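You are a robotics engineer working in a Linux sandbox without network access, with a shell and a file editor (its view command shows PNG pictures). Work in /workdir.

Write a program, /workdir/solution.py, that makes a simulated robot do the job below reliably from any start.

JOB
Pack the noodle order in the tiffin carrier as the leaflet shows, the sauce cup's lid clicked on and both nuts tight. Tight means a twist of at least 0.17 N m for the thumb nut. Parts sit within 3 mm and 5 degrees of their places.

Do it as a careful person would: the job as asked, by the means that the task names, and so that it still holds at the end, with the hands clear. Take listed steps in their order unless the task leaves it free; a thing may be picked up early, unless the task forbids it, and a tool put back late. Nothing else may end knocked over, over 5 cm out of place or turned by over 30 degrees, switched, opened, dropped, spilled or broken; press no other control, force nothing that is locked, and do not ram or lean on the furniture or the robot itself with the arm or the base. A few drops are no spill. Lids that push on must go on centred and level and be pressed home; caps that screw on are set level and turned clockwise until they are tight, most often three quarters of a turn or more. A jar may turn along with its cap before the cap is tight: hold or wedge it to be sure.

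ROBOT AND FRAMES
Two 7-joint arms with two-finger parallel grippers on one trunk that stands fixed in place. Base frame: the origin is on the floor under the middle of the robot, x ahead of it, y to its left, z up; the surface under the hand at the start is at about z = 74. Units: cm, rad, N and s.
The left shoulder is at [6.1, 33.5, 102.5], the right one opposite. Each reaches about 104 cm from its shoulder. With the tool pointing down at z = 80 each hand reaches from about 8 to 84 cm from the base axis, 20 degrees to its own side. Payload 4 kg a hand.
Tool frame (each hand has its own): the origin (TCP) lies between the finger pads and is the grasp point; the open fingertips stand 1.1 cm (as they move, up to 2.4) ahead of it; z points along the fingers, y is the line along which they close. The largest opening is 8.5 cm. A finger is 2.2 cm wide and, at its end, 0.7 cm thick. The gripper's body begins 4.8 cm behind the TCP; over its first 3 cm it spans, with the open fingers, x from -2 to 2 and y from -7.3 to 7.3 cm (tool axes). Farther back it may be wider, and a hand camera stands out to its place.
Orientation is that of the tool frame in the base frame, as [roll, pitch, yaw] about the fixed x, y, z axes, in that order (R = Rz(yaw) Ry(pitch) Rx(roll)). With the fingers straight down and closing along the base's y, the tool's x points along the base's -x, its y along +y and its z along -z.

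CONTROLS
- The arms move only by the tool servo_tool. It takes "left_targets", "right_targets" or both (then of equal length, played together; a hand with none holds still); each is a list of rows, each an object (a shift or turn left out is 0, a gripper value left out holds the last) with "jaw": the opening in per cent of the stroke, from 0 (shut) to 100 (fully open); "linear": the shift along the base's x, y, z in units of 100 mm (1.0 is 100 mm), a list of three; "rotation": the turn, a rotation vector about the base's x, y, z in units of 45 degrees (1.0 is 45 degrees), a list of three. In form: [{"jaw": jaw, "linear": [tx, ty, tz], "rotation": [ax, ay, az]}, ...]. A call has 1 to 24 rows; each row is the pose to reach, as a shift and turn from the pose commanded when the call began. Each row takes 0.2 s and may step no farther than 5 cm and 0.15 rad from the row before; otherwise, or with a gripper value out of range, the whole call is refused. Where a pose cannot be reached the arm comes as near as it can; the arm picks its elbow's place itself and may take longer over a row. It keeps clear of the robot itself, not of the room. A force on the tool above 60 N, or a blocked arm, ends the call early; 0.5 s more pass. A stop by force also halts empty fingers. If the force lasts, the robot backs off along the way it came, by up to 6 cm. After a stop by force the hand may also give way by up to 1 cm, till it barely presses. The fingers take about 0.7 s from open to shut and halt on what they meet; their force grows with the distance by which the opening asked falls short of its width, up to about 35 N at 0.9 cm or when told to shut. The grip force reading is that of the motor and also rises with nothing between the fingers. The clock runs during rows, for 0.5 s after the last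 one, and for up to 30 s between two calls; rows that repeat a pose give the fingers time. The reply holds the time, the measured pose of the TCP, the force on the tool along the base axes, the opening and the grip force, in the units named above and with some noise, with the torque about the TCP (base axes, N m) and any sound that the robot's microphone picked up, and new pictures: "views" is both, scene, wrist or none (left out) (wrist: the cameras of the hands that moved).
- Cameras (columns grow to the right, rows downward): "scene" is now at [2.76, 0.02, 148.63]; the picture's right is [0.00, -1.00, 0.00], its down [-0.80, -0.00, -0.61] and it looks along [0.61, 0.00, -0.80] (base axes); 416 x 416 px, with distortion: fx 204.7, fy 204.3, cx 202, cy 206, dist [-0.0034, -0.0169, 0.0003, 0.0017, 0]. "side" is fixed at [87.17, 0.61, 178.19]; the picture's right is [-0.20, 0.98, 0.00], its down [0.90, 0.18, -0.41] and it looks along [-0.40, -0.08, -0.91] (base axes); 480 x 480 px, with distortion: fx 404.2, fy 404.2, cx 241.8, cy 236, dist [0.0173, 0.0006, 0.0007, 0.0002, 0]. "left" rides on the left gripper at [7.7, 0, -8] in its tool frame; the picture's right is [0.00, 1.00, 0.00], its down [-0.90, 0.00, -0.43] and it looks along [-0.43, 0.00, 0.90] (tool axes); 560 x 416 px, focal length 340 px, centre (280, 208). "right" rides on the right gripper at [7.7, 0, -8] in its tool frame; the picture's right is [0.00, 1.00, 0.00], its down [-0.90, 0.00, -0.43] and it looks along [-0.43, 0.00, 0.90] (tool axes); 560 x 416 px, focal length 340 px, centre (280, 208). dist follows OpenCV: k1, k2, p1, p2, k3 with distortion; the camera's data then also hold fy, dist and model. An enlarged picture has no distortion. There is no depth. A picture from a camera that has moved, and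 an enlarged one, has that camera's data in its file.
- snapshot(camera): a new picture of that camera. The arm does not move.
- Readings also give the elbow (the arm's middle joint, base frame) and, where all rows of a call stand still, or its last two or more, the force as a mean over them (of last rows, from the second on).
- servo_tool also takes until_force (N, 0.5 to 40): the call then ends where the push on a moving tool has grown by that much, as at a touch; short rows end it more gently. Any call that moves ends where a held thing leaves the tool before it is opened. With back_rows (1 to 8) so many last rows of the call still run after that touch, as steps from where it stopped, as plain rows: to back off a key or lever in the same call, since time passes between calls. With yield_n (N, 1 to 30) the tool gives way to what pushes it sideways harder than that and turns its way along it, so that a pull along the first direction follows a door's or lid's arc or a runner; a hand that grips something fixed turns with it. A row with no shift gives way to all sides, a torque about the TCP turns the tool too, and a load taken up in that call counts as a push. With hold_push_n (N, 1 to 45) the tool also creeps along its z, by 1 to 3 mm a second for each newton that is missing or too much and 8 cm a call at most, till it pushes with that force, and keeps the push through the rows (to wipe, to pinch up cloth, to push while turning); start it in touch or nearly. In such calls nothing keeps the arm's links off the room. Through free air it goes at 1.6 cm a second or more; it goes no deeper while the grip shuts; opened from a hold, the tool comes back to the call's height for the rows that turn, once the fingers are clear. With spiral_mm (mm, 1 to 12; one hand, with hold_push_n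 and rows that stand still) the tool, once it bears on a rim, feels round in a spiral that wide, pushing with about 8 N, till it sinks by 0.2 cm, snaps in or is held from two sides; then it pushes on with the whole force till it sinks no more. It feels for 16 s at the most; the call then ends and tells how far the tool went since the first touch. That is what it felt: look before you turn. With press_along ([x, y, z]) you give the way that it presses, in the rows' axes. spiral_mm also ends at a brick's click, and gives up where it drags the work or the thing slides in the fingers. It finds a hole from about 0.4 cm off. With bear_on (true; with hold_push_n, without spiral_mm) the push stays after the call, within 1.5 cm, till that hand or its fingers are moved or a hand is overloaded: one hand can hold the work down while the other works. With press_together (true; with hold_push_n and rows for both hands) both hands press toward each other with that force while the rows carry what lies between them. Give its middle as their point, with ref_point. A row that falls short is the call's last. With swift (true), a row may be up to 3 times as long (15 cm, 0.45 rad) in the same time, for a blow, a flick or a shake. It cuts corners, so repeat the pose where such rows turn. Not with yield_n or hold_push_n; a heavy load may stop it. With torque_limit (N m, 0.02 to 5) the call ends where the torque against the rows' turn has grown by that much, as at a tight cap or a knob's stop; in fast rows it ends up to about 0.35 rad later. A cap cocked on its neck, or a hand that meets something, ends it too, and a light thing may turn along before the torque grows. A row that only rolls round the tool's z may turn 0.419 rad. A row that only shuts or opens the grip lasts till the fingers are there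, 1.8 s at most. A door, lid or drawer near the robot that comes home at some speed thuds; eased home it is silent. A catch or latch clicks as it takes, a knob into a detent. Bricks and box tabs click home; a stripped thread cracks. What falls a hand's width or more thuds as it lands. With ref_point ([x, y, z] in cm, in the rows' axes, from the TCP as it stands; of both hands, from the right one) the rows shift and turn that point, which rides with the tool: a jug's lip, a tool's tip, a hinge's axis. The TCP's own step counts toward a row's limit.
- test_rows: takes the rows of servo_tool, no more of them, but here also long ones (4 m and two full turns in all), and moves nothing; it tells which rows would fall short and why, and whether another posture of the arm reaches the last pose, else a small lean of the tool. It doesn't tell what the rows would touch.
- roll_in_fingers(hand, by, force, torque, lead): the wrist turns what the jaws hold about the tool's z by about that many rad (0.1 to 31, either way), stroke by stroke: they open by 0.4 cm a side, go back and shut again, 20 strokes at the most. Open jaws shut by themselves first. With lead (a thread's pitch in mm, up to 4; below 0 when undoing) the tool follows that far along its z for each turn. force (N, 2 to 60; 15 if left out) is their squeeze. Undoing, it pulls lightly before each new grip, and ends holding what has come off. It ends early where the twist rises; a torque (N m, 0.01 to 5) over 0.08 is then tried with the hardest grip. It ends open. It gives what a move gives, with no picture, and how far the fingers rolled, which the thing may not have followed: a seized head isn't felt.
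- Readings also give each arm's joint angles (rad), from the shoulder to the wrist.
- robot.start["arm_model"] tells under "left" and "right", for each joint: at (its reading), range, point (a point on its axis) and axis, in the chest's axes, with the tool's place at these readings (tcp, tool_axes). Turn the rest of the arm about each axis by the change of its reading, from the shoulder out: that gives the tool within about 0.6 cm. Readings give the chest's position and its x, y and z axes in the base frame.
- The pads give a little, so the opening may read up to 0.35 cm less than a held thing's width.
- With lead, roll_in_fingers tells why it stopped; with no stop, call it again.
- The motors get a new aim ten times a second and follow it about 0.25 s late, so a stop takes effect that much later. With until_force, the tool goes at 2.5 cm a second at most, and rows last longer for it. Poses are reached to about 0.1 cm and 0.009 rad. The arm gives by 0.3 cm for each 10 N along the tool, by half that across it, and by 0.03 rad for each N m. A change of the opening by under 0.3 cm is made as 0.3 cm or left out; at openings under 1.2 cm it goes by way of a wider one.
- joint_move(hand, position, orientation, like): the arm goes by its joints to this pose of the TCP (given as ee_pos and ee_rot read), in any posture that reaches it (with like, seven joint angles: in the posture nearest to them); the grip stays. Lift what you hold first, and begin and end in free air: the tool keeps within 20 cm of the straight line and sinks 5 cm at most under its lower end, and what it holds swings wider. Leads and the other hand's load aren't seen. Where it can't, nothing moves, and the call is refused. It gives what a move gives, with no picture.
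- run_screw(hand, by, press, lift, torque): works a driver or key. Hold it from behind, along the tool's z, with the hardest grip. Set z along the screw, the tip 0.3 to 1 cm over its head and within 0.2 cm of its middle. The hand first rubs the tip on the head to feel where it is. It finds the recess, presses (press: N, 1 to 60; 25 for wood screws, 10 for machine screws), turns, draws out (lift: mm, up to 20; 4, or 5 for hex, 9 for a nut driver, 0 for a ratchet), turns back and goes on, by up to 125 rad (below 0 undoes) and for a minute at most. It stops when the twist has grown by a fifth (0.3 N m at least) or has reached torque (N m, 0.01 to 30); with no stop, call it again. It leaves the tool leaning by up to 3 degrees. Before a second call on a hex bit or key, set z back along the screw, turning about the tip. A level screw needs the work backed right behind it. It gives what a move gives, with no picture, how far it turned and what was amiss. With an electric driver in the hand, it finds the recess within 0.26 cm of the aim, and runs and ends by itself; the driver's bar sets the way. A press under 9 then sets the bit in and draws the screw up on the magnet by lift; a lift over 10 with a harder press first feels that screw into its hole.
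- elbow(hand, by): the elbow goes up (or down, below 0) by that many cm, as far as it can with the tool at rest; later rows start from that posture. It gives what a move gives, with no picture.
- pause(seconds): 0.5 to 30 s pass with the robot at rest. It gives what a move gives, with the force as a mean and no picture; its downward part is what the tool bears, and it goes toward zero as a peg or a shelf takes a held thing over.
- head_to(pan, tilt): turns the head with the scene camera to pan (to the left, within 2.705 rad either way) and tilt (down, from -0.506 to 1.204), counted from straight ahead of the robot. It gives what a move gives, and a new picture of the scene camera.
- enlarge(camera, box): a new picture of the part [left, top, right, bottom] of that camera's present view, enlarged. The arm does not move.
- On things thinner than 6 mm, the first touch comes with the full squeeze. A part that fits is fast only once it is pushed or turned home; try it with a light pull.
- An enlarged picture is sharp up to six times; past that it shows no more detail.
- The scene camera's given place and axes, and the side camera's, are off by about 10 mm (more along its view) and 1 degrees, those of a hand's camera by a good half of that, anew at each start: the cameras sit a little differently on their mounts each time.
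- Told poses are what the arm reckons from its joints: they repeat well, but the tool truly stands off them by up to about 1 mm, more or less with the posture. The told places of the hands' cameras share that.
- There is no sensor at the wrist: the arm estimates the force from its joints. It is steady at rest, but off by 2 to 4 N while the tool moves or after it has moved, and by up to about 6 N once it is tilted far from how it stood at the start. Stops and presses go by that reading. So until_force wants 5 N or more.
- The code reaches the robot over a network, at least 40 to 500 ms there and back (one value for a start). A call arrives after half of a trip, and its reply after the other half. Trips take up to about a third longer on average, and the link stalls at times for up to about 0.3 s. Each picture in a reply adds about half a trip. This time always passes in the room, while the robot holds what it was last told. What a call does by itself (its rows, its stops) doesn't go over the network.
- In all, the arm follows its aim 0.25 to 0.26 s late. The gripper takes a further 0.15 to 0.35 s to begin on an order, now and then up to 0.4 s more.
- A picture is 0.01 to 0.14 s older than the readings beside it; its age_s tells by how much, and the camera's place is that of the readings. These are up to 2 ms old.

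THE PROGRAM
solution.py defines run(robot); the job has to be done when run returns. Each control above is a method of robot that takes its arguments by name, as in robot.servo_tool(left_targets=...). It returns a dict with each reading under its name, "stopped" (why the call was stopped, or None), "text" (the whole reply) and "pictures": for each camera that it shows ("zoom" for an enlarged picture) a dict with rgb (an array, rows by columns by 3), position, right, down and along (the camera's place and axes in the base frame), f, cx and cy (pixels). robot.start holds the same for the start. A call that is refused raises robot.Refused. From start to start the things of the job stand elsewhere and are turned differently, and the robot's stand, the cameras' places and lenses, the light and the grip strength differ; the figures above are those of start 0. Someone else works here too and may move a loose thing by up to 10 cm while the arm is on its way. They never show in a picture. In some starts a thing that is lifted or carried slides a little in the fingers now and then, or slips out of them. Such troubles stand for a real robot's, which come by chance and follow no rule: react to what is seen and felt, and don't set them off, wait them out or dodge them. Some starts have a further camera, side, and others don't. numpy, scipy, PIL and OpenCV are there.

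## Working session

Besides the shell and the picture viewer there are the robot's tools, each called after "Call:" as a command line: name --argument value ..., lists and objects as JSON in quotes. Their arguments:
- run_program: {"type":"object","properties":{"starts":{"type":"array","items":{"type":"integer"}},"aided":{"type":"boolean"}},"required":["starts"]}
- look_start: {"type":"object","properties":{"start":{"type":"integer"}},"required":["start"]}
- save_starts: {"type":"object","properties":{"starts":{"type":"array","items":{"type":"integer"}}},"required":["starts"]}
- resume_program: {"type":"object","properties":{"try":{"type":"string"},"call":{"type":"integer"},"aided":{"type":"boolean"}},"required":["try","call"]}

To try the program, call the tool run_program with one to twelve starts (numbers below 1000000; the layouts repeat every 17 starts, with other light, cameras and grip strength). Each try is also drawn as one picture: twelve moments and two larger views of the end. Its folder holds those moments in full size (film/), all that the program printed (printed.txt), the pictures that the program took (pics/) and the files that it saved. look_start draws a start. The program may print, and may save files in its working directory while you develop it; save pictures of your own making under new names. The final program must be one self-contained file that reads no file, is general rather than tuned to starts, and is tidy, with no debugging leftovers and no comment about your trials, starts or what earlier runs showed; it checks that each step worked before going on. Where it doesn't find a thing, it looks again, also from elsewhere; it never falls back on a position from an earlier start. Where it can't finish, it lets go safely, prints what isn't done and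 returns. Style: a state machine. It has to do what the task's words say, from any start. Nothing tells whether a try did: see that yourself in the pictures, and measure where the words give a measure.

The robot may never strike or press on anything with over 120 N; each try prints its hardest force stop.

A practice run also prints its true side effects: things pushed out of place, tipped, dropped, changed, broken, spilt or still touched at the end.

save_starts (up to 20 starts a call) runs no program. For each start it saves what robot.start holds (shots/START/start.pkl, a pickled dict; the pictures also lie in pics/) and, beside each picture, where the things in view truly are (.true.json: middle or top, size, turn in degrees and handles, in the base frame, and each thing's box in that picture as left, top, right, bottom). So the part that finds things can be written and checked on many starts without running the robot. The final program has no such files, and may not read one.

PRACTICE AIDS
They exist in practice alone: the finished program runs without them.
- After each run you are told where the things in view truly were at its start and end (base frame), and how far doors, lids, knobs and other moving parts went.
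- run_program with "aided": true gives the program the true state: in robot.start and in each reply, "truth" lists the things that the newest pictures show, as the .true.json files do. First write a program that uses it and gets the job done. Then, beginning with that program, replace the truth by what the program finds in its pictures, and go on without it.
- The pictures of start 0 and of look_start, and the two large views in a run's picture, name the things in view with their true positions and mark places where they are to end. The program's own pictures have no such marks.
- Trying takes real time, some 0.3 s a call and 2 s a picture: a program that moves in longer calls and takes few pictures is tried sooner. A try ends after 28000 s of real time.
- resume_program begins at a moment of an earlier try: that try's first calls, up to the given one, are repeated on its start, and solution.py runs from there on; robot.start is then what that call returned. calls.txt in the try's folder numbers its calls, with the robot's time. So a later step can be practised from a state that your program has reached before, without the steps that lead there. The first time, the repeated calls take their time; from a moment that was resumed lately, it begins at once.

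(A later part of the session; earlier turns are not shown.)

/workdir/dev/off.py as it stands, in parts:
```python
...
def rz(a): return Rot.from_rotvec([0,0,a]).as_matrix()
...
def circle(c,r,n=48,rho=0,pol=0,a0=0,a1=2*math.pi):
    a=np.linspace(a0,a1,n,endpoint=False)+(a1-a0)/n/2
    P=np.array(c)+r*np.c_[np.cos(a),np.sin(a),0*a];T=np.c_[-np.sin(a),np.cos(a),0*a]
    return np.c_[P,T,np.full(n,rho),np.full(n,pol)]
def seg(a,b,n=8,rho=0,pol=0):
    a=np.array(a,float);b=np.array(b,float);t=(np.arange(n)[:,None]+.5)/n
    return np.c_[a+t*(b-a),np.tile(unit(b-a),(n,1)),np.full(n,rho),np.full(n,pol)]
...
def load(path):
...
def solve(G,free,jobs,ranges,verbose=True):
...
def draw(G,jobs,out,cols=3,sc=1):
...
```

View /workdir/pics/m.png

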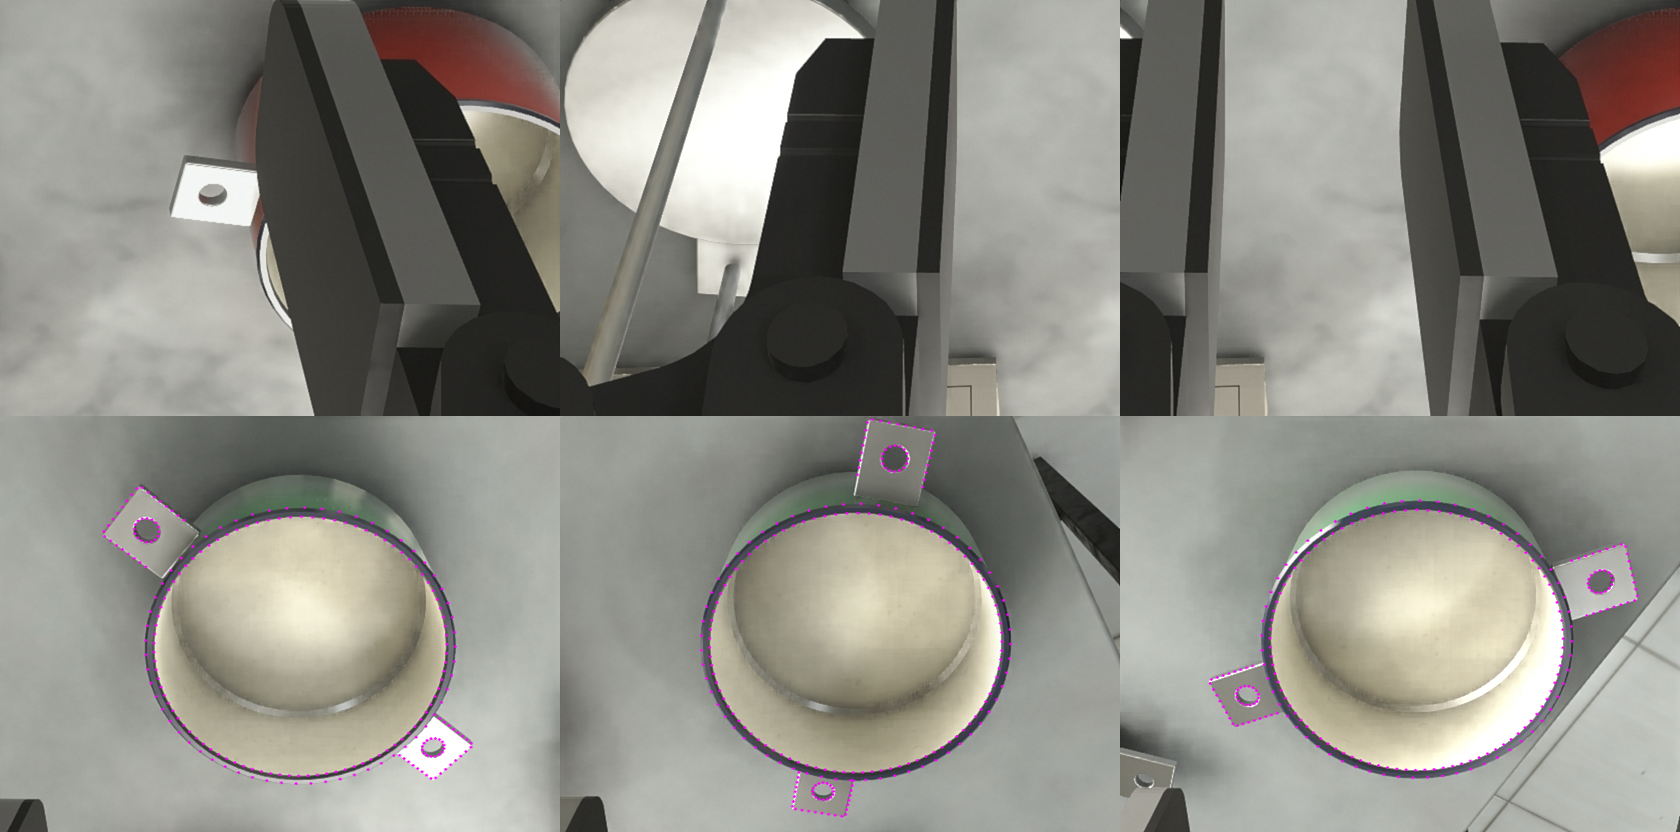

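```bash
cd /workdir/dev; cat > g2.py <<'E'
from off import *
V=load('../runs/008_start0/log.pkl')
G=pickle.load(open('G.pkl','rb'))
def show(keys): print({k:round(float(G[k]),4) for k in keys})
def tin(G,v):
    E=[circle([0,0,G['rimZ']],G['rimR'],90,-G['rho'],-1),circle([0,0,G['rimZ']],G['rimR'],60,G['rho'],0)]
    for s in (1,-1):
        z=G['earZ'];X=s*G['earX'];w=G['earW']
        E+=[circle([s*G['holeX'],0,z],G['holeR'],16),seg([X,-w,z],[X,w,z]),seg([s*6,w,z],[X,w,z]),seg([s*6,-w,z],[X,-w,z])]
    return np.vstack(E),rz(G['ta']),np.array([G['tx'],G['ty'],74])
vs=[v for v in V[14:30] if v.zoom]
cam=['l%d'%i for i in range(6)]
fr=cam+['tx','ty','ta','earZ','holeX','earX','earW','holeR','rimR','rho','rimZ']
J=[(v,tin) for v in vs]
solve(G,cam+['tx','ty'],J,[20,10,6,3])
solve(G,fr,J,[4,3,2,1.5,1.5]);show(fr)
G2=dict(G);solve(G2,fr+['l6'],J,[2,1.5,1.5]);print({k:round(float(G2[k]),4) for k in fr+['l6']})
# handle
G.update(hx=56.7,hy=38.2,ha=math.radians(-167),barZ=2.3,barX=8,barW=1.2,hholeX=6.8,hholeR=.38,gripZ=6.2,gripR=.8,gripX=2.3)
def handle(G,v):
    z=G['barZ'];X=G['barX'];w=G['barW'];E=[]
    for s in (1,-1):
        E+=[circle([s*G['hholeX'],0,z],G['hholeR'],16),seg([s*X,-w,z],[s*X,w,z]),seg([s*4,w,z],[s*X,w,z]),seg([s*4,-w,z],[s*X,-w,z]),seg([-2,0,G['gripZ']],[2,0,G['gripZ']],10,s*G['gripR'])]
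    return np.vstack(E),rz(G['ha']),np.array([G['hx'],G['hy'],74])
JH=[(v,handle) for v in V[30:36] if v.zoom]
fh=['hx','hy','ha','barZ','barX','barW','hholeX','hholeR','gripZ','gripR']
solve(G,['hx','hy','ha','barZ','gripZ'],JH,[14,10,6,3]);solve(G,fh,JH,[4,3,2,1.5]);show(fh)
G.update(fx=63.9,fy=-1,fa=math.radians(-5),baseR=5.6,baseZ=.8,lugZ=.6,lugX=8.1,lugW=1.3,rodX=6.8,rodR=.3)
def frame(G,v):
    E=[circle([0,0,G['baseZ']],G['baseR'],70)];z=G['lugZ'];w=G['lugW']
    for s in (1,-1):
        X=s*G['lugX']
        E+=[seg([X,-w,z],[X,w,z]),seg([s*5.7,w,z],[X,w,z]),seg([s*5.7,-w,z],[X,-w,z])]
        for k in (1,-1): E+=[seg([s*G['rodX'],0,1.5],[s*G['rodX'],0,17.5],24,k*G['rodR'])]
    return np.vstack(E),rz(G['fa']),np.array([G['fx'],G['fy'],74])
JF=[(v,frame) for v in V[36:44]]
ff=['fx','fy','fa','baseR','baseZ','lugZ','lugX','lugW','rodX','rodR']
solve(G,['fx','fy','fa'],JF,[8,6,3]);solve(G,ff,JF,[4,3,2,1.5]);show(ff)
draw(G,JH+JF+J[-1:],'../pics/m.png')
G.update(lx=46.7,ly=-26.6,lidR=5.4,lidZ=.5,knobR=.9,knobZ=2.3,cx=48.4,cy=-38,cupR=2.45,cupZ=2.8,nx=50.9,ny=-45.3)
def lid(G,v):
    return np.vstack([circle([0,0,G['lidZ']],G['lidR'],70,0,-1)]),np.eye(3),np.array([G['lx'],G['ly'],74])
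def cup(G,v):
    return np.vstack([circle([0,0,G['cupZ']],G['cupR'],40,0,-1)]),np.eye(3),np.array([G['cx'],G['cy'],74])
JL=[(v,f) for v in V[54:70] if v.zoom for f in (lid,cup)]
camr=['r%d'%i for i in range(6)]
solve(G,camr+['lx','ly'],JL[::2],[30,20,12,6,3]);solve(G,['cx','cy'],JL[1::2],[8,4])
fl=camr+['lx','ly','lidR','lidZ','cx','cy','cupR','cupZ']
solve(G,fl,JL,[4,3,2,1.5]);show(fl)
draw(G,JL,'../pics/m2.png',4)
pickle.dump(G,open('G2.pkl','wb'))
E
python3 g2.py | grep -v med
```

```text
{'l0': -0.4302, 'l1': -0.4716, 'l2': -0.1928, 'l3': -0.0025, 'l4': 0.0085, 'l5': 0.011, 'tx': 43.7612, 'ty': 23.8241, 'ta': 0.8782, 'earZ': 4.184, 'holeX': 6.7593, 'earX': 7.8502, 'earW': 1.093, 'holeR': 0.4223, 'rimR': 5.2512, 'rho': 0.146, 'rimZ': 5.0714}
{'l0': -0.4277, 'l1': -0.4713, 'l2': -0.1879, 'l3': -0.0025, 'l4': 0.0085, 'l5': 0.0106, 'tx': 43.7607, 'ty': 23.824, 'ta': 0.8778, 'earZ': 4.1818, 'holeX': 6.7377, 'earX': 7.8254, 'earW': 1.0899, 'holeR': 0.421, 'rimR': 5.2346, 'rho': 0.1455, 'rimZ': 5.0654, 'l6': 0.0032}
{'hx': 56.7431, 'hy': 38.3245, 'ha': -2.913, 'barZ': 2.1128, 'barX': 7.9513, 'barW': 1.1874, 'hholeX': 6.7622, 'hholeR': 0.3753, 'gripZ': 6.2234, 'gripR': 0.78}
{'fx': 63.8456, 'fy': -0.9508, 'fa': -0.0795, 'baseR': 5.5463, 'baseZ': 0.8628, 'lugZ': 0.7712, 'lugX': 8.029, 'lugW': 1.2688, 'rodX': 6.7658, 'rodR': 0.2839}
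{'r0': 0.7325, 'r1': -0.3673, 'r2': -0.6413, 'r3': -0.0019, 'r4': -0.0039, 'r5': 0.0086, 'lx': 46.768, 'ly': -26.5613, 'lidR': 5.4309, 'lidZ': 0.8067, 'cx': 48.4337, 'cy': -37.9572, 'cupR': 2.4572, 'cupZ': 2.8488}
```

View /workdir/pics/m.png

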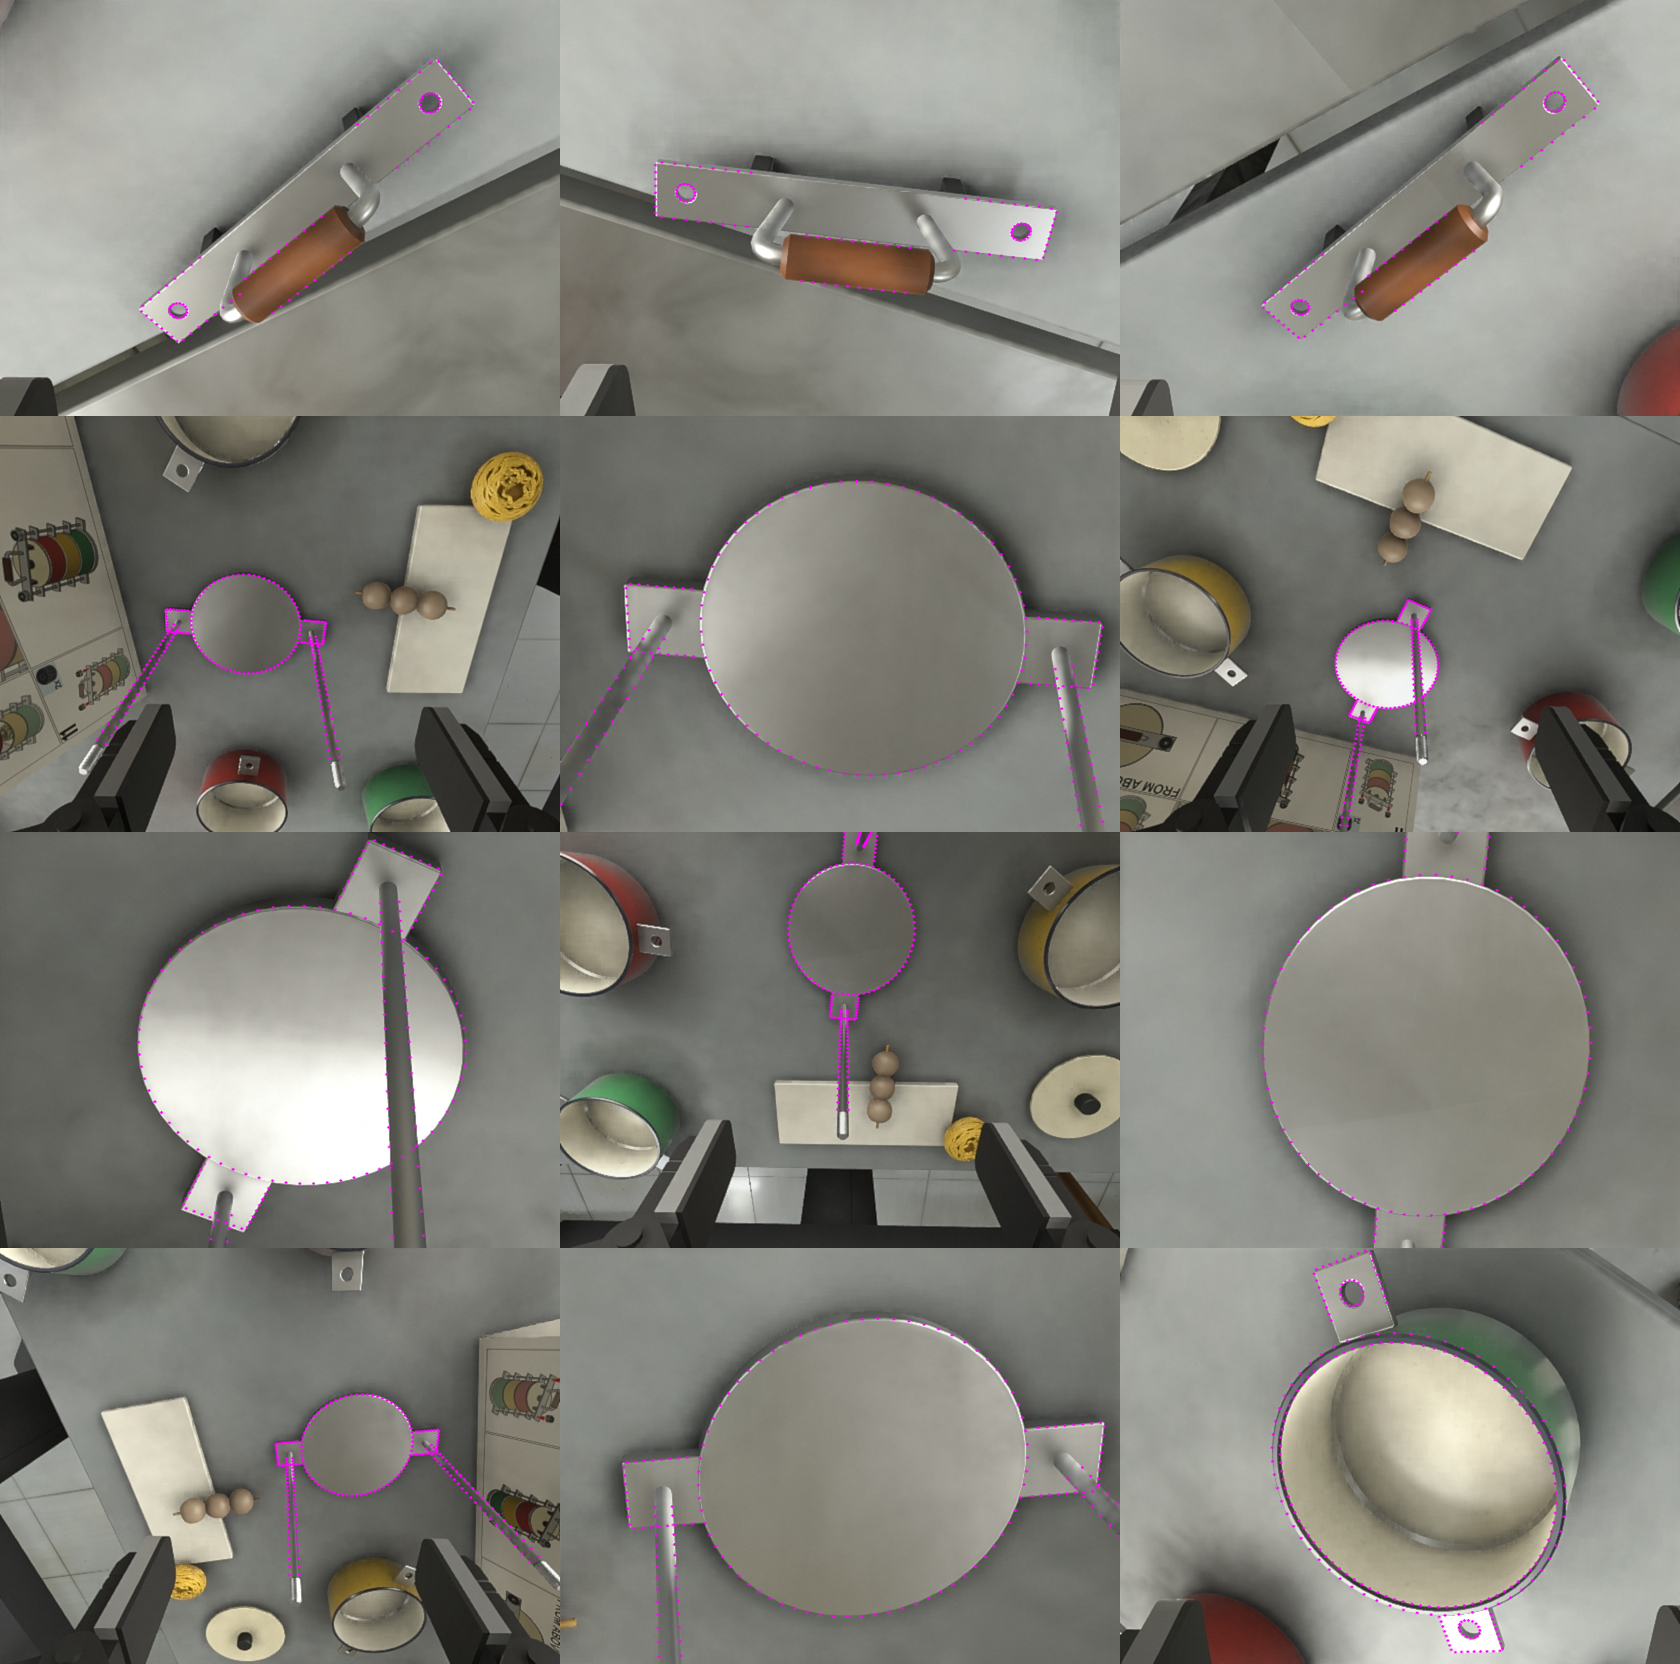

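```bash
cd /workdir/dev; cat > g3.py <<'E'
from off import *
V=load('../runs/008_start0/log.pkl')
G=pickle.load(open('G2.pkl','rb'))
def show(keys): print({k:round(float(G[k]),4) for k in keys})
for side in('left','right'):
    t=np.array([v.tool[1].T@(v.C0-v.tool[0]) for v in V if v.side==side and not v.zoom]);A=np.array([v.A0@v.tool[1] for v in V if v.side==side and not v.zoom])
    print(side,t.mean(0),t.std(0),'\n',A.mean(0).round(5).tolist())
t0=np.array([7.7,0,-8.0]);a=math.asin(.4307);An=np.array([[0,1,0],[-math.cos(a),0,-math.sin(a)],[-math.sin(a),0,math.cos(a)]])
def toolpose(v):
    R=v.A0.T@An;return R,v.C0-R@t0
G.update(px=1.1,pa=.15,pb=.7,plen=3.75,tilt0=0,tilt1=0,tilt2=0,tip0=1.1,tip1=2.1,tip2=2.38,o0=0,o1=0,o2=0)
def fing(G,v):
    k=0 if v.opening>8 else 1 if v.opening>3 else 2
    h=v.opening/2+G['o%d'%k];tip=G['tip%d'%k];top=tip-G['plen'];x=G['px'];E=[];tl=G['tilt%d'%k]
    for s in(1,-1):
        E+=[seg([x,s*(h+G['pa']+tl),top+.1],[x,s*(h+G['pa']-tl),tip-.4],24,0,-s),seg([x,s*(h+G['pb']+tl),top+.1],[x,s*(h+G['pb']-tl*.3),tip-1.2],16,0,s),
            seg([x,s*(h+.22),top],[x,s*(h+.6),top],6)]
    R,t=toolpose(v);return np.vstack(E),R,t
J=[(v,fing) for v in V[5:14]+V[45:54]]
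draw(G,J,'../pics/m.png',3)
E
python3 g3.py | grep -v med; python3 -c "
import cv2;i=cv2.imread('../pics/m.png');cv2.imwrite('../pics/m.png',i[:416*4])"
```

```text
left [ 7.689  0.028 -7.984] [0.071 0.099 0.023] 
 [[-0.00013, 1.0, 0.00018], [-0.90263, -4e-05, -0.43042], [-0.43042, -0.00022, 0.90263]]
right [ 7.671  0.018 -8.027] [0.05  0.053 0.018] 
 [[3e-05, 1.0, 0.0001], [-0.90286, 7e-05, -0.42993], [-0.42993, -8e-05, 0.90286]]
```

View /workdir/pics/m.png

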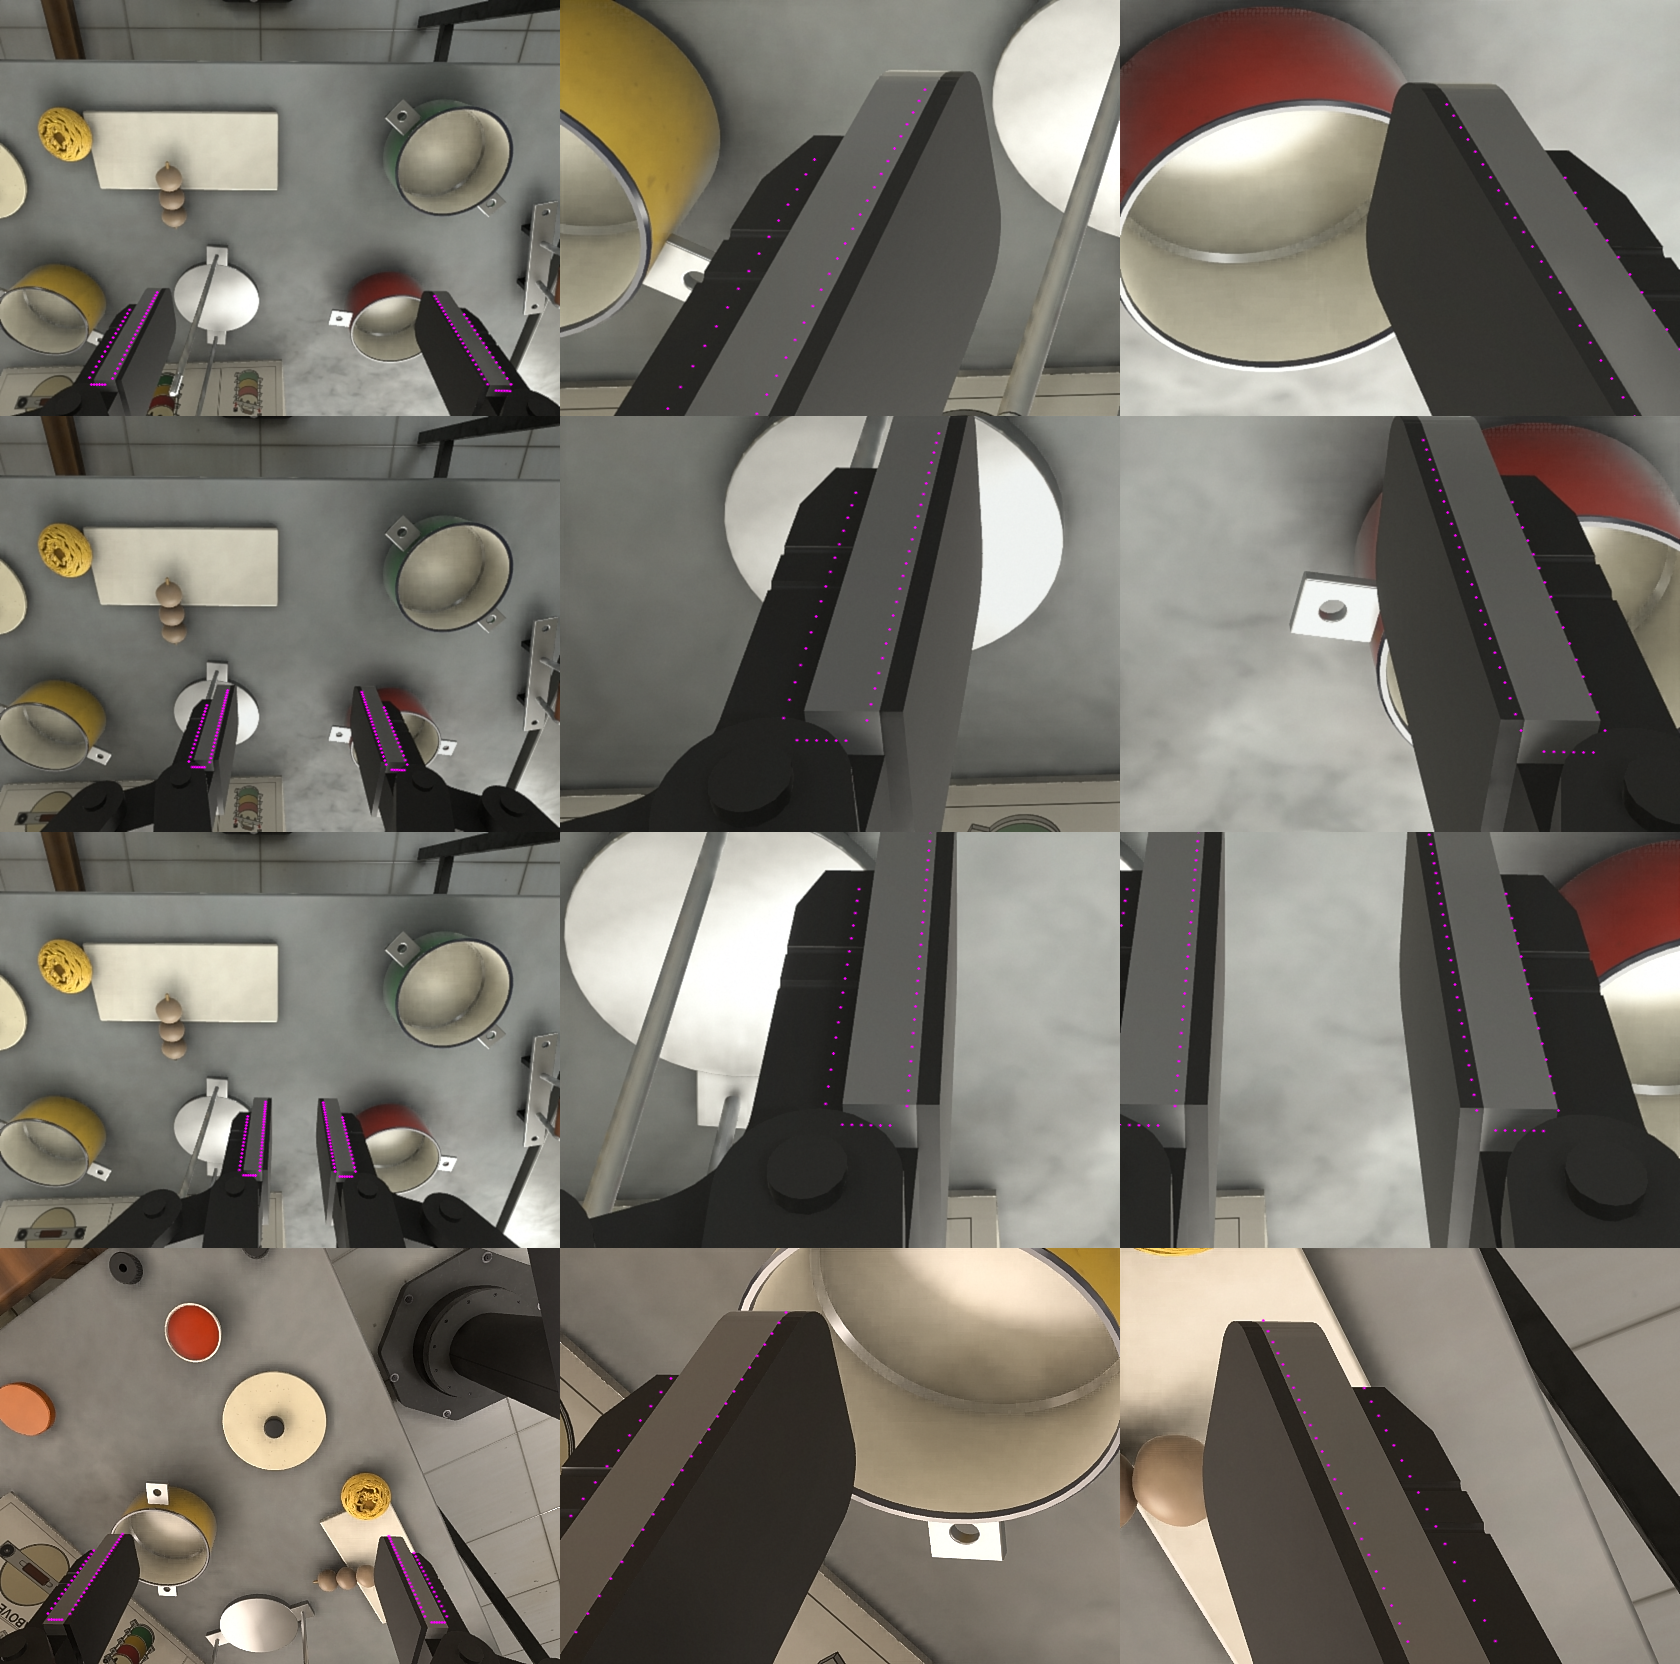

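```bash
cd /workdir/dev; cat > g4.py <<'E'
from off import *
V=load('../runs/008_start0/log.pkl')
a=math.asin(.4302);An=np.array([[0,1,0],[-math.cos(a),0,-math.sin(a)],[-math.sin(a),0,math.cos(a)]])
for side in('left','right'):
    vs=[v for v in V if v.side==side and not v.zoom]
    M=np.vstack([np.hstack([v.tool[1],np.eye(3)]) for v in vs]);b=np.concatenate([v.C0-v.tool[0] for v in vs])
    x=np.linalg.lstsq(M,b,rcond=None)[0];print(side,x,(M@x-b).std())
    for v in vs: print(v.tool[0],'tool',v.tool[1].T@(v.C0-v.tool[0]),'world',v.C0-v.tool[0]-v.tool[1]@np.array([7.7,0,-8]),'rot',Rot.from_matrix(v.tool[1].T@v.A0.T@An).as_rotvec()*1000)
E
python3 g4.py
```

```text
left [ 7.692 -0.004 -7.957 -0.053  0.113  0.025] 0.016265670169030418
[ 44.9    9.96 105.88] tool [ 7.724  0.121 -7.995] world [-0.024  0.121 -0.005] rot [ 0.416 -0.34  -0.484]
[ 44.9    9.96 105.88] tool [ 7.724  0.121 -7.995] world [-0.024  0.121 -0.005] rot [ 0.416 -0.34  -0.484]
[ 42.02   7.99 102.05] tool [ 7.744  0.111 -7.965] world [-0.044  0.111 -0.035] rot [ 0.913 -0.251 -0.372]
[ 42.03   7.99 102.04] tool [ 7.744  0.111 -7.975] world [-0.044  0.111 -0.025] rot [ 0.985 -0.027 -0.417]
[ 42.03   7.99 102.04] tool [ 7.744  0.111 -7.975] world [-0.044  0.111 -0.025] rot [ 0.963 -0.027 -0.372]
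[ 42.03   7.99 102.04] tool [ 7.744  0.121 -7.975] world [-0.044  0.121 -0.025] rot [ 0.985 -0.027 -0.417]
[39.86 23.72 94.08] tool [ 7.744  0.091 -7.945] world [-0.044  0.091 -0.055] rot [ 0.285 -0.207  0.37 ]
[41.86 20.41 94.  ] tool [ 7.619  0.103 -8.009] world [-0.05   0.121  0.009] rot [-0.089 -1.196 -0.31 ]
[45.05 21.27 92.08] tool [ 7.571 -0.032 -8.008] world [-0.037  0.128  0.009] rot [ 0.537 -0.41   0.044]
[47.51 23.72 94.06] tool [ 7.672 -0.118 -7.969] world [-0.028  0.118 -0.031] rot [ 0.135 -1.198  0.034]
[45.63 26.97 94.12] tool [ 7.761 -0.121 -7.98 ] world [-0.074  0.114 -0.02 ] rot [-0.205  0.52   0.024]
[47.4  30.18 90.23] tool [ 7.749 -0.11  -7.948] world [-0.081  0.079 -0.065] rot [-0.752  0.27   0.455]
[52.34 18.14 93.58] tool [ 7.573 -0.021 -7.958] world [-0.06   0.122 -0.012] rot [-0.035  0.522 -0.849]
[39.95 26.33 89.36] tool [ 7.673  0.105 -8.041] world [-0.033  0.111  0.002] rot [-1.096 -0.481  1.016]
[54.56 34.49 94.07] tool [ 7.632  0.11  -7.959] world [-0.062  0.114 -0.04 ] rot [-0.864 -0.761  1.736]
[57.83 35.08 92.06] tool [ 7.553  0.014 -8.   ] world [-0.063  0.133  0.   ] rot [-0.374  0.059  0.355]
[58.84 41.97 94.08] tool [ 7.743 -0.106 -7.974] world [-0.07   0.09  -0.026] rot [ 0.923 -0.018 -0.265]
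[59.93 -7.98 97.94] tool [ 7.6   0.07 -8.  ] world [-0.07  0.1   0.  ] rot [ 0.138 -0.17   1.676]
[52.   -3.05 98.05] tool [ 7.732  0.119 -7.994] world [-0.071  0.101 -0.007] rot [-0.303 -1.087  0.594]
[60.03 -0.98 97.95] tool [ 7.632 -0.149 -7.989] world [-0.068  0.149 -0.011] rot [ 0.229 -0.928 -0.122]
[57.97  6.   98.07] tool [ 7.784 -0.064 -8.011] world [-0.048  0.094  0.01 ] rot [0.554 1.052 0.454]
right [ 7.69   0.001 -8.032 -0.018  0.072 -0.007] 0.015002587175120744
[ 56.45 -44.64 100.11] tool [ 7.684  0.07  -8.015] world [0.016 0.07  0.015] rot [0.906 0.868 0.112]
[ 56.45 -44.64 100.11] tool [ 7.684  0.07  -8.015] world [0.016 0.07  0.015] rot [0.906 0.868 0.112]
[ 44.98 -29.97  99.96] tool [ 7.646  0.052 -8.037] world [-0.019  0.073  0.036] rot [-0.878 -0.938 -0.028]
[ 44.98 -29.99  99.96] tool [ 7.63   0.053 -8.052] world [-0.011  0.087  0.052] rot [ 0.086  0.819 -0.206]
[ 44.98 -29.99  99.96] tool [ 7.63   0.053 -8.052] world [-0.011  0.087  0.052] rot [ 0.104  0.808 -0.245]
[ 44.98 -29.99  99.96] tool [ 7.63   0.053 -8.052] world [-0.011  0.087  0.052] rot [ 0.104  0.808 -0.245]
[ 44.15 -35.56  94.07] tool [ 7.652  0.072 -8.05 ] world [-0.038  0.077  0.05 ] rot [-1.061  0.54   0.284]
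[ 48.35 -33.83  90.05] tool [ 7.634 -0.004 -8.015] world [-0.029  0.059  0.015] rot [0.324 0.049 0.657]
[ 51.95 -31.06  94.1 ] tool [ 7.68  -0.088 -8.028] world [-0.02   0.088  0.029] rot [-0.191  0.009  0.037]
[ 49.29 -26.42  94.11] tool [ 7.739 -0.041 -8.012] world [-0.016  0.054  0.012] rot [ 0.591  0.801 -0.445]
[ 45.21 -27.04  92.06] tool [ 7.772 -0.001 -8.015] world [-0.025  0.067  0.015] rot [-0.304 -0.207  0.349]
[ 51.65 -22.42  89.59] tool [ 7.756 -0.057 -8.005] world [-0.023  0.076 -0.015] rot [ 0.592 -0.844 -0.102]
[ 57.02 -38.04  93.13] tool [ 7.601 -0.036 -8.003] world [-0.018  0.102  0.019] rot [-0.217  0.533 -0.405]
[ 40.58 -31.3   89.12] tool [ 7.651  0.059 -8.03 ] world [-0.033  0.075  0.008] rot [ 0.469  0.037 -0.317]
```

```bash
cd /workdir/dev; cat > g5.py <<'E'
import off
from off import *
exec(open('g2.py').read().split("vs=[v for")[0].replace("G.pkl","G2.pkl"))
src=open('g2.py').read()
import re
for name in('handle','frame','lid','cup'):
    exec(re.search(r'def %s\(G,v\):\n(    .*\n)+'%name,src).group(0))
a=math.asin(.4302);An=np.array([[0,1,0],[-math.cos(a),0,-math.sin(a)],[-math.sin(a),0,math.cos(a)]]);t0=np.array([7.69,0,-8.0])
G0=dict(G)
orig=[(v.C0.copy(),v.A0.copy()) for v in V]
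for mode in('cam','eepos','ee'):
    for v,(C,A) in zip(V,orig):
        v.C0,v.A0=C,A
        if mode=='ee': v.A0=An@v.tool[1].T
        if mode!='cam': v.C0=v.tool[0]+v.A0.T@An@t0
    G=dict(G0);print(mode)
    J=[(v,tin) for v in V[14:30] if v.zoom]+[(v,handle) for v in V[30:36] if v.zoom]+[(v,frame) for v in V[36:44]]
    G.update(holeX=6.8,hholeX=6.8,rodX=6.8,barX=8,earX=7.9,rimR=5.28,lugX=8.08,baseR=5.58)
    fr=['l%d'%i for i in range(6)]+['tx','ty','ta','hx','hy','ha','fx','fy','fa']
    solve(G,fr,J,[8,5,3],False)
    fr+=['rimZ','earZ','barZ','baseZ','lugZ','rimR','baseR','earX']
    solve(G,fr,J,[3,2]);show(fr)
    JL=[(v,f) for v in V[54:70] if v.zoom for f in (lid,cup)]
    fl=['r%d'%i for i in range(6)]+['lx','ly','lidR','lidZ','cx','cy','cupR','cupZ']
    solve(G,fl,JL,[6,4],False);solve(G,fl,JL,[3,2]);show(fl)
    pickle.dump(G,open('G_%s.pkl'%mode,'wb'))
E
python3 g5.py
```

```text
cam
3 3528 med 0.352
2 3523 med 0.334
{'l0': -0.4815, 'l1': -0.4622, 'l2': -0.3435, 'l3': -0.0031, 'l4': 0.0066, 'l5': 0.0078, 'tx': 43.7609, 'ty': 23.8227, 'ta': 0.8754, 'hx': 56.7421, 'hy': 38.3238, 'ha': -2.9162, 'fx': 63.8772, 'fy': -0.9699, 'fa': -0.0819, 'rimZ': 5.0754, 'earZ': 4.1866, 'barZ': 2.1029, 'baseZ': 0.8548, 'lugZ': 0.7819, 'rimR': 5.2802, 'baseR': 5.5718, 'earX': 7.8937}
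3 851 med 0.323
2 851 med 0.312
{'r0': 0.7317, 'r1': -0.3664, 'r2': -0.6395, 'r3': -0.002, 'r4': -0.0039, 'r5': 0.0087, 'lx': 46.7677, 'ly': -26.5612, 'lidR': 5.4307, 'lidZ': 0.8057, 'cx': 48.4343, 'cy': -37.9566, 'cupR': 2.4572, 'cupZ': 2.8478}
eepos
3 3529 med 0.421
2 3519 med 0.398
{'l0': -0.5288, 'l1': -0.4276, 'l2': -0.3276, 'l3': -0.0047, 'l4': 0.0053, 'l5': 0.0104, 'tx': 43.806, 'ty': 23.7032, 'ta': 0.8792, 'hx': 56.8083, 'hy': 38.2131, 'ha': -2.914, 'fx': 63.9374, 'fy': -1.0676, 'fa': -0.08, 'rimZ': 5.0658, 'earZ': 4.1602, 'barZ': 2.0845, 'baseZ': 0.8121, 'lugZ': 0.7587, 'rimR': 5.2773, 'baseR': 5.5751, 'earX': 7.8915}
3 851 med 0.354
2 851 med 0.336
{'r0': 0.7733, 'r1': -0.468, 'r2': -0.749, 'r3': 0.0012, 'r4': -0.0026, 'r5': 0.0063, 'lx': 46.8044, 'ly': -26.6228, 'lidR': 5.4572, 'lidZ': 0.7918, 'cx': 48.4463, 'cy': -38.0704, 'cupR': 2.4675, 'cupZ': 2.8455}
ee
3 3533 med 0.44
2 3520 med 0.408
{'l0': -0.4926, 'l1': -0.4488, 'l2': -0.3125, 'l3': -0.004, 'l4': 0.0067, 'l5': 0.0078, 'tx': 43.8111, 'ty': 23.6989, 'ta': 0.8755, 'hx': 56.8096, 'hy': 38.1963, 'ha': -2.9151, 'fx': 63.9364, 'fy': -1.0983, 'fa': -0.0826, 'rimZ': 5.0677, 'earZ': 4.1649, 'barZ': 2.0904, 'baseZ': 0.8423, 'lugZ': 0.7945, 'rimR': 5.2771, 'baseR': 5.5682, 'earX': 7.8808}
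3 851 med 0.287
2 851 med 0.277
{'r0': 0.7349, 'r1': -0.4197, 'r2': -0.7521, 'r3': -0.0006, 'r4': -0.0038, 'r5': 0.0063, 'lx': 46.8094, 'ly': -26.625, 'lidR': 5.4534, 'lidZ': 0.7839, 'cx': 48.4552, 'cy': -38.0627, 'cupR': 2.4673, 'cupZ': 2.8504}
```

```bash
cd /workdir/dev; cat > g3.py <<'E'
from off import *
V=load('../runs/008_start0/log.pkl')
G=pickle.load(open('G_ee.pkl','rb'))
def show(keys): print({k:round(float(G[k]),4) for k in keys})
t0=np.array([7.69,0,-8.0]);a=math.asin(.4302);An=np.array([[0,1,0],[-math.cos(a),0,-math.sin(a)],[-math.sin(a),0,math.cos(a)]])
def toolpose(v):
    R=v.A0.T@An;return R,v.C0-R@t0
G.update(px=1.1,pa=.13,pb=.63,tilt0=0,tilt1=0,tilt2=0,top0=-2.5,top1=-1.5,top2=-1.27,o0=0,o1=0,o2=0,plen=3.65)
def fing(G,v):
    k=0 if v.opening>8 else 1 if v.opening>3 else 2
    h=v.opening/2+G['o%d'%k];top=G['top%d'%k];tip=top+3.6;x=G['px'];E=[];tl=G['tilt%d'%k]
    for s in(1,-1):
        E+=[seg([x,s*(h+G['pa']+tl),top+.1],[x,s*(h+G['pa']-tl),tip-.5],24,0,-s),seg([x,s*(h+G['pb']+tl),top+.1],[x,s*(h+G['pb']-tl*.3),tip-1.2],16,0,s),
            seg([x,s*(h+.2),top],[x,s*(h+.55),top],6)]
    R,t=toolpose(v);return np.vstack(E),R,t
JL=[(v,fing) for v in V[5:14]];JR=[(v,fing) for v in V[45:54]]
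cl=['l%d'%i for i in range(6)];cr=['r%d'%i for i in range(6)]
G0=dict(G)
solve(G,cl[:3]+cr[:3],JL+JR,[10,6,3]);show(cl+cr)
geo=['pa','pb','top0','top1','top2','tilt0','tilt1','tilt2','o1','o2']
solve(G,cl[:3]+cr[:3]+geo,JL+JR,[4,3,2]);show(cl+cr+geo)
solve(G,cl+cr+geo,JL+JR,[3,2,1.5]);show(cl+cr+geo)
print({k:round(G[k]-G0[k],4) for k in cl+cr})
draw(G,JL+JR,'../pics/m.png',3)
E
python3 g3.py; python3 -c "
import cv2;i=cv2.imread('../pics/m.png');cv2.imwrite('../pics/m.png',i[416*2:416*5])"
```

```text
10 1002 med 2.584
6 829 med 0.764
3 630 med 0.408
{'l0': -0.5035, 'l1': -0.5513, 'l2': -0.6085, 'l3': -0.004, 'l4': 0.0067, 'l5': 0.0078, 'r0': 0.695, 'r1': -0.555, 'r2': -0.7353, 'r3': -0.0006, 'r4': -0.0038, 'r5': 0.0063}
4 725 med 0.327
3 651 med 0.252
2 600 med 0.172
{'l0': -3.1244, 'l1': -25.2557, 'l2': -37.2384, 'l3': -0.004, 'l4': 0.0067, 'l5': 0.0078, 'r0': 4.3899, 'r1': -25.0811, 'r2': -37.564, 'r3': -0.0006, 'r4': -0.0038, 'r5': 0.0063, 'pa': 22.8686, 'pb': 26.2389, 'top0': 1.9967, 'top1': 11.4597, 'top2': 12.7461, 'tilt0': 0.002, 'tilt1': 0.006, 'tilt2': 0.0005, 'o1': -11.3116, 'o2': -17.8596}
3 572 med 0.161
2 541 med 0.145
1.5 519 med 0.119
{'l0': -2.9491, 'l1': -24.9333, 'l2': -37.2608, 'l3': -0.0075, 'l4': 0.0091, 'l5': 0.0066, 'r0': 4.1264, 'r1': -25.346, 'r2': -37.4488, 'r3': 0.0078, 'r4': -0.0086, 'r5': 0.0045, 'pa': 22.5858, 'pb': 25.9255, 'top0': 1.9592, 'top1': 11.7055, 'top2': 12.4793, 'tilt0': -0.2838, 'tilt1': 0.0017, 'tilt2': 0.0083, 'o1': -11.0711, 'o2': -17.6042}
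{'l0': np.float64(-2.4565), 'l1': np.float64(-24.4845), 'l2': np.float64(-36.9483), 'l3': np.float64(-0.0036), 'l4': np.float64(0.0024), 'l5': np.float64(-0.0012), 'r0': np.float64(3.3915), 'r1': np.float64(-24.9262), 'r2': np.float64(-36.6966), 'r3': np.float64(0.0084), 'r4': np.float64(-0.0048), 'r5': np.float64(-0.0018)}
```

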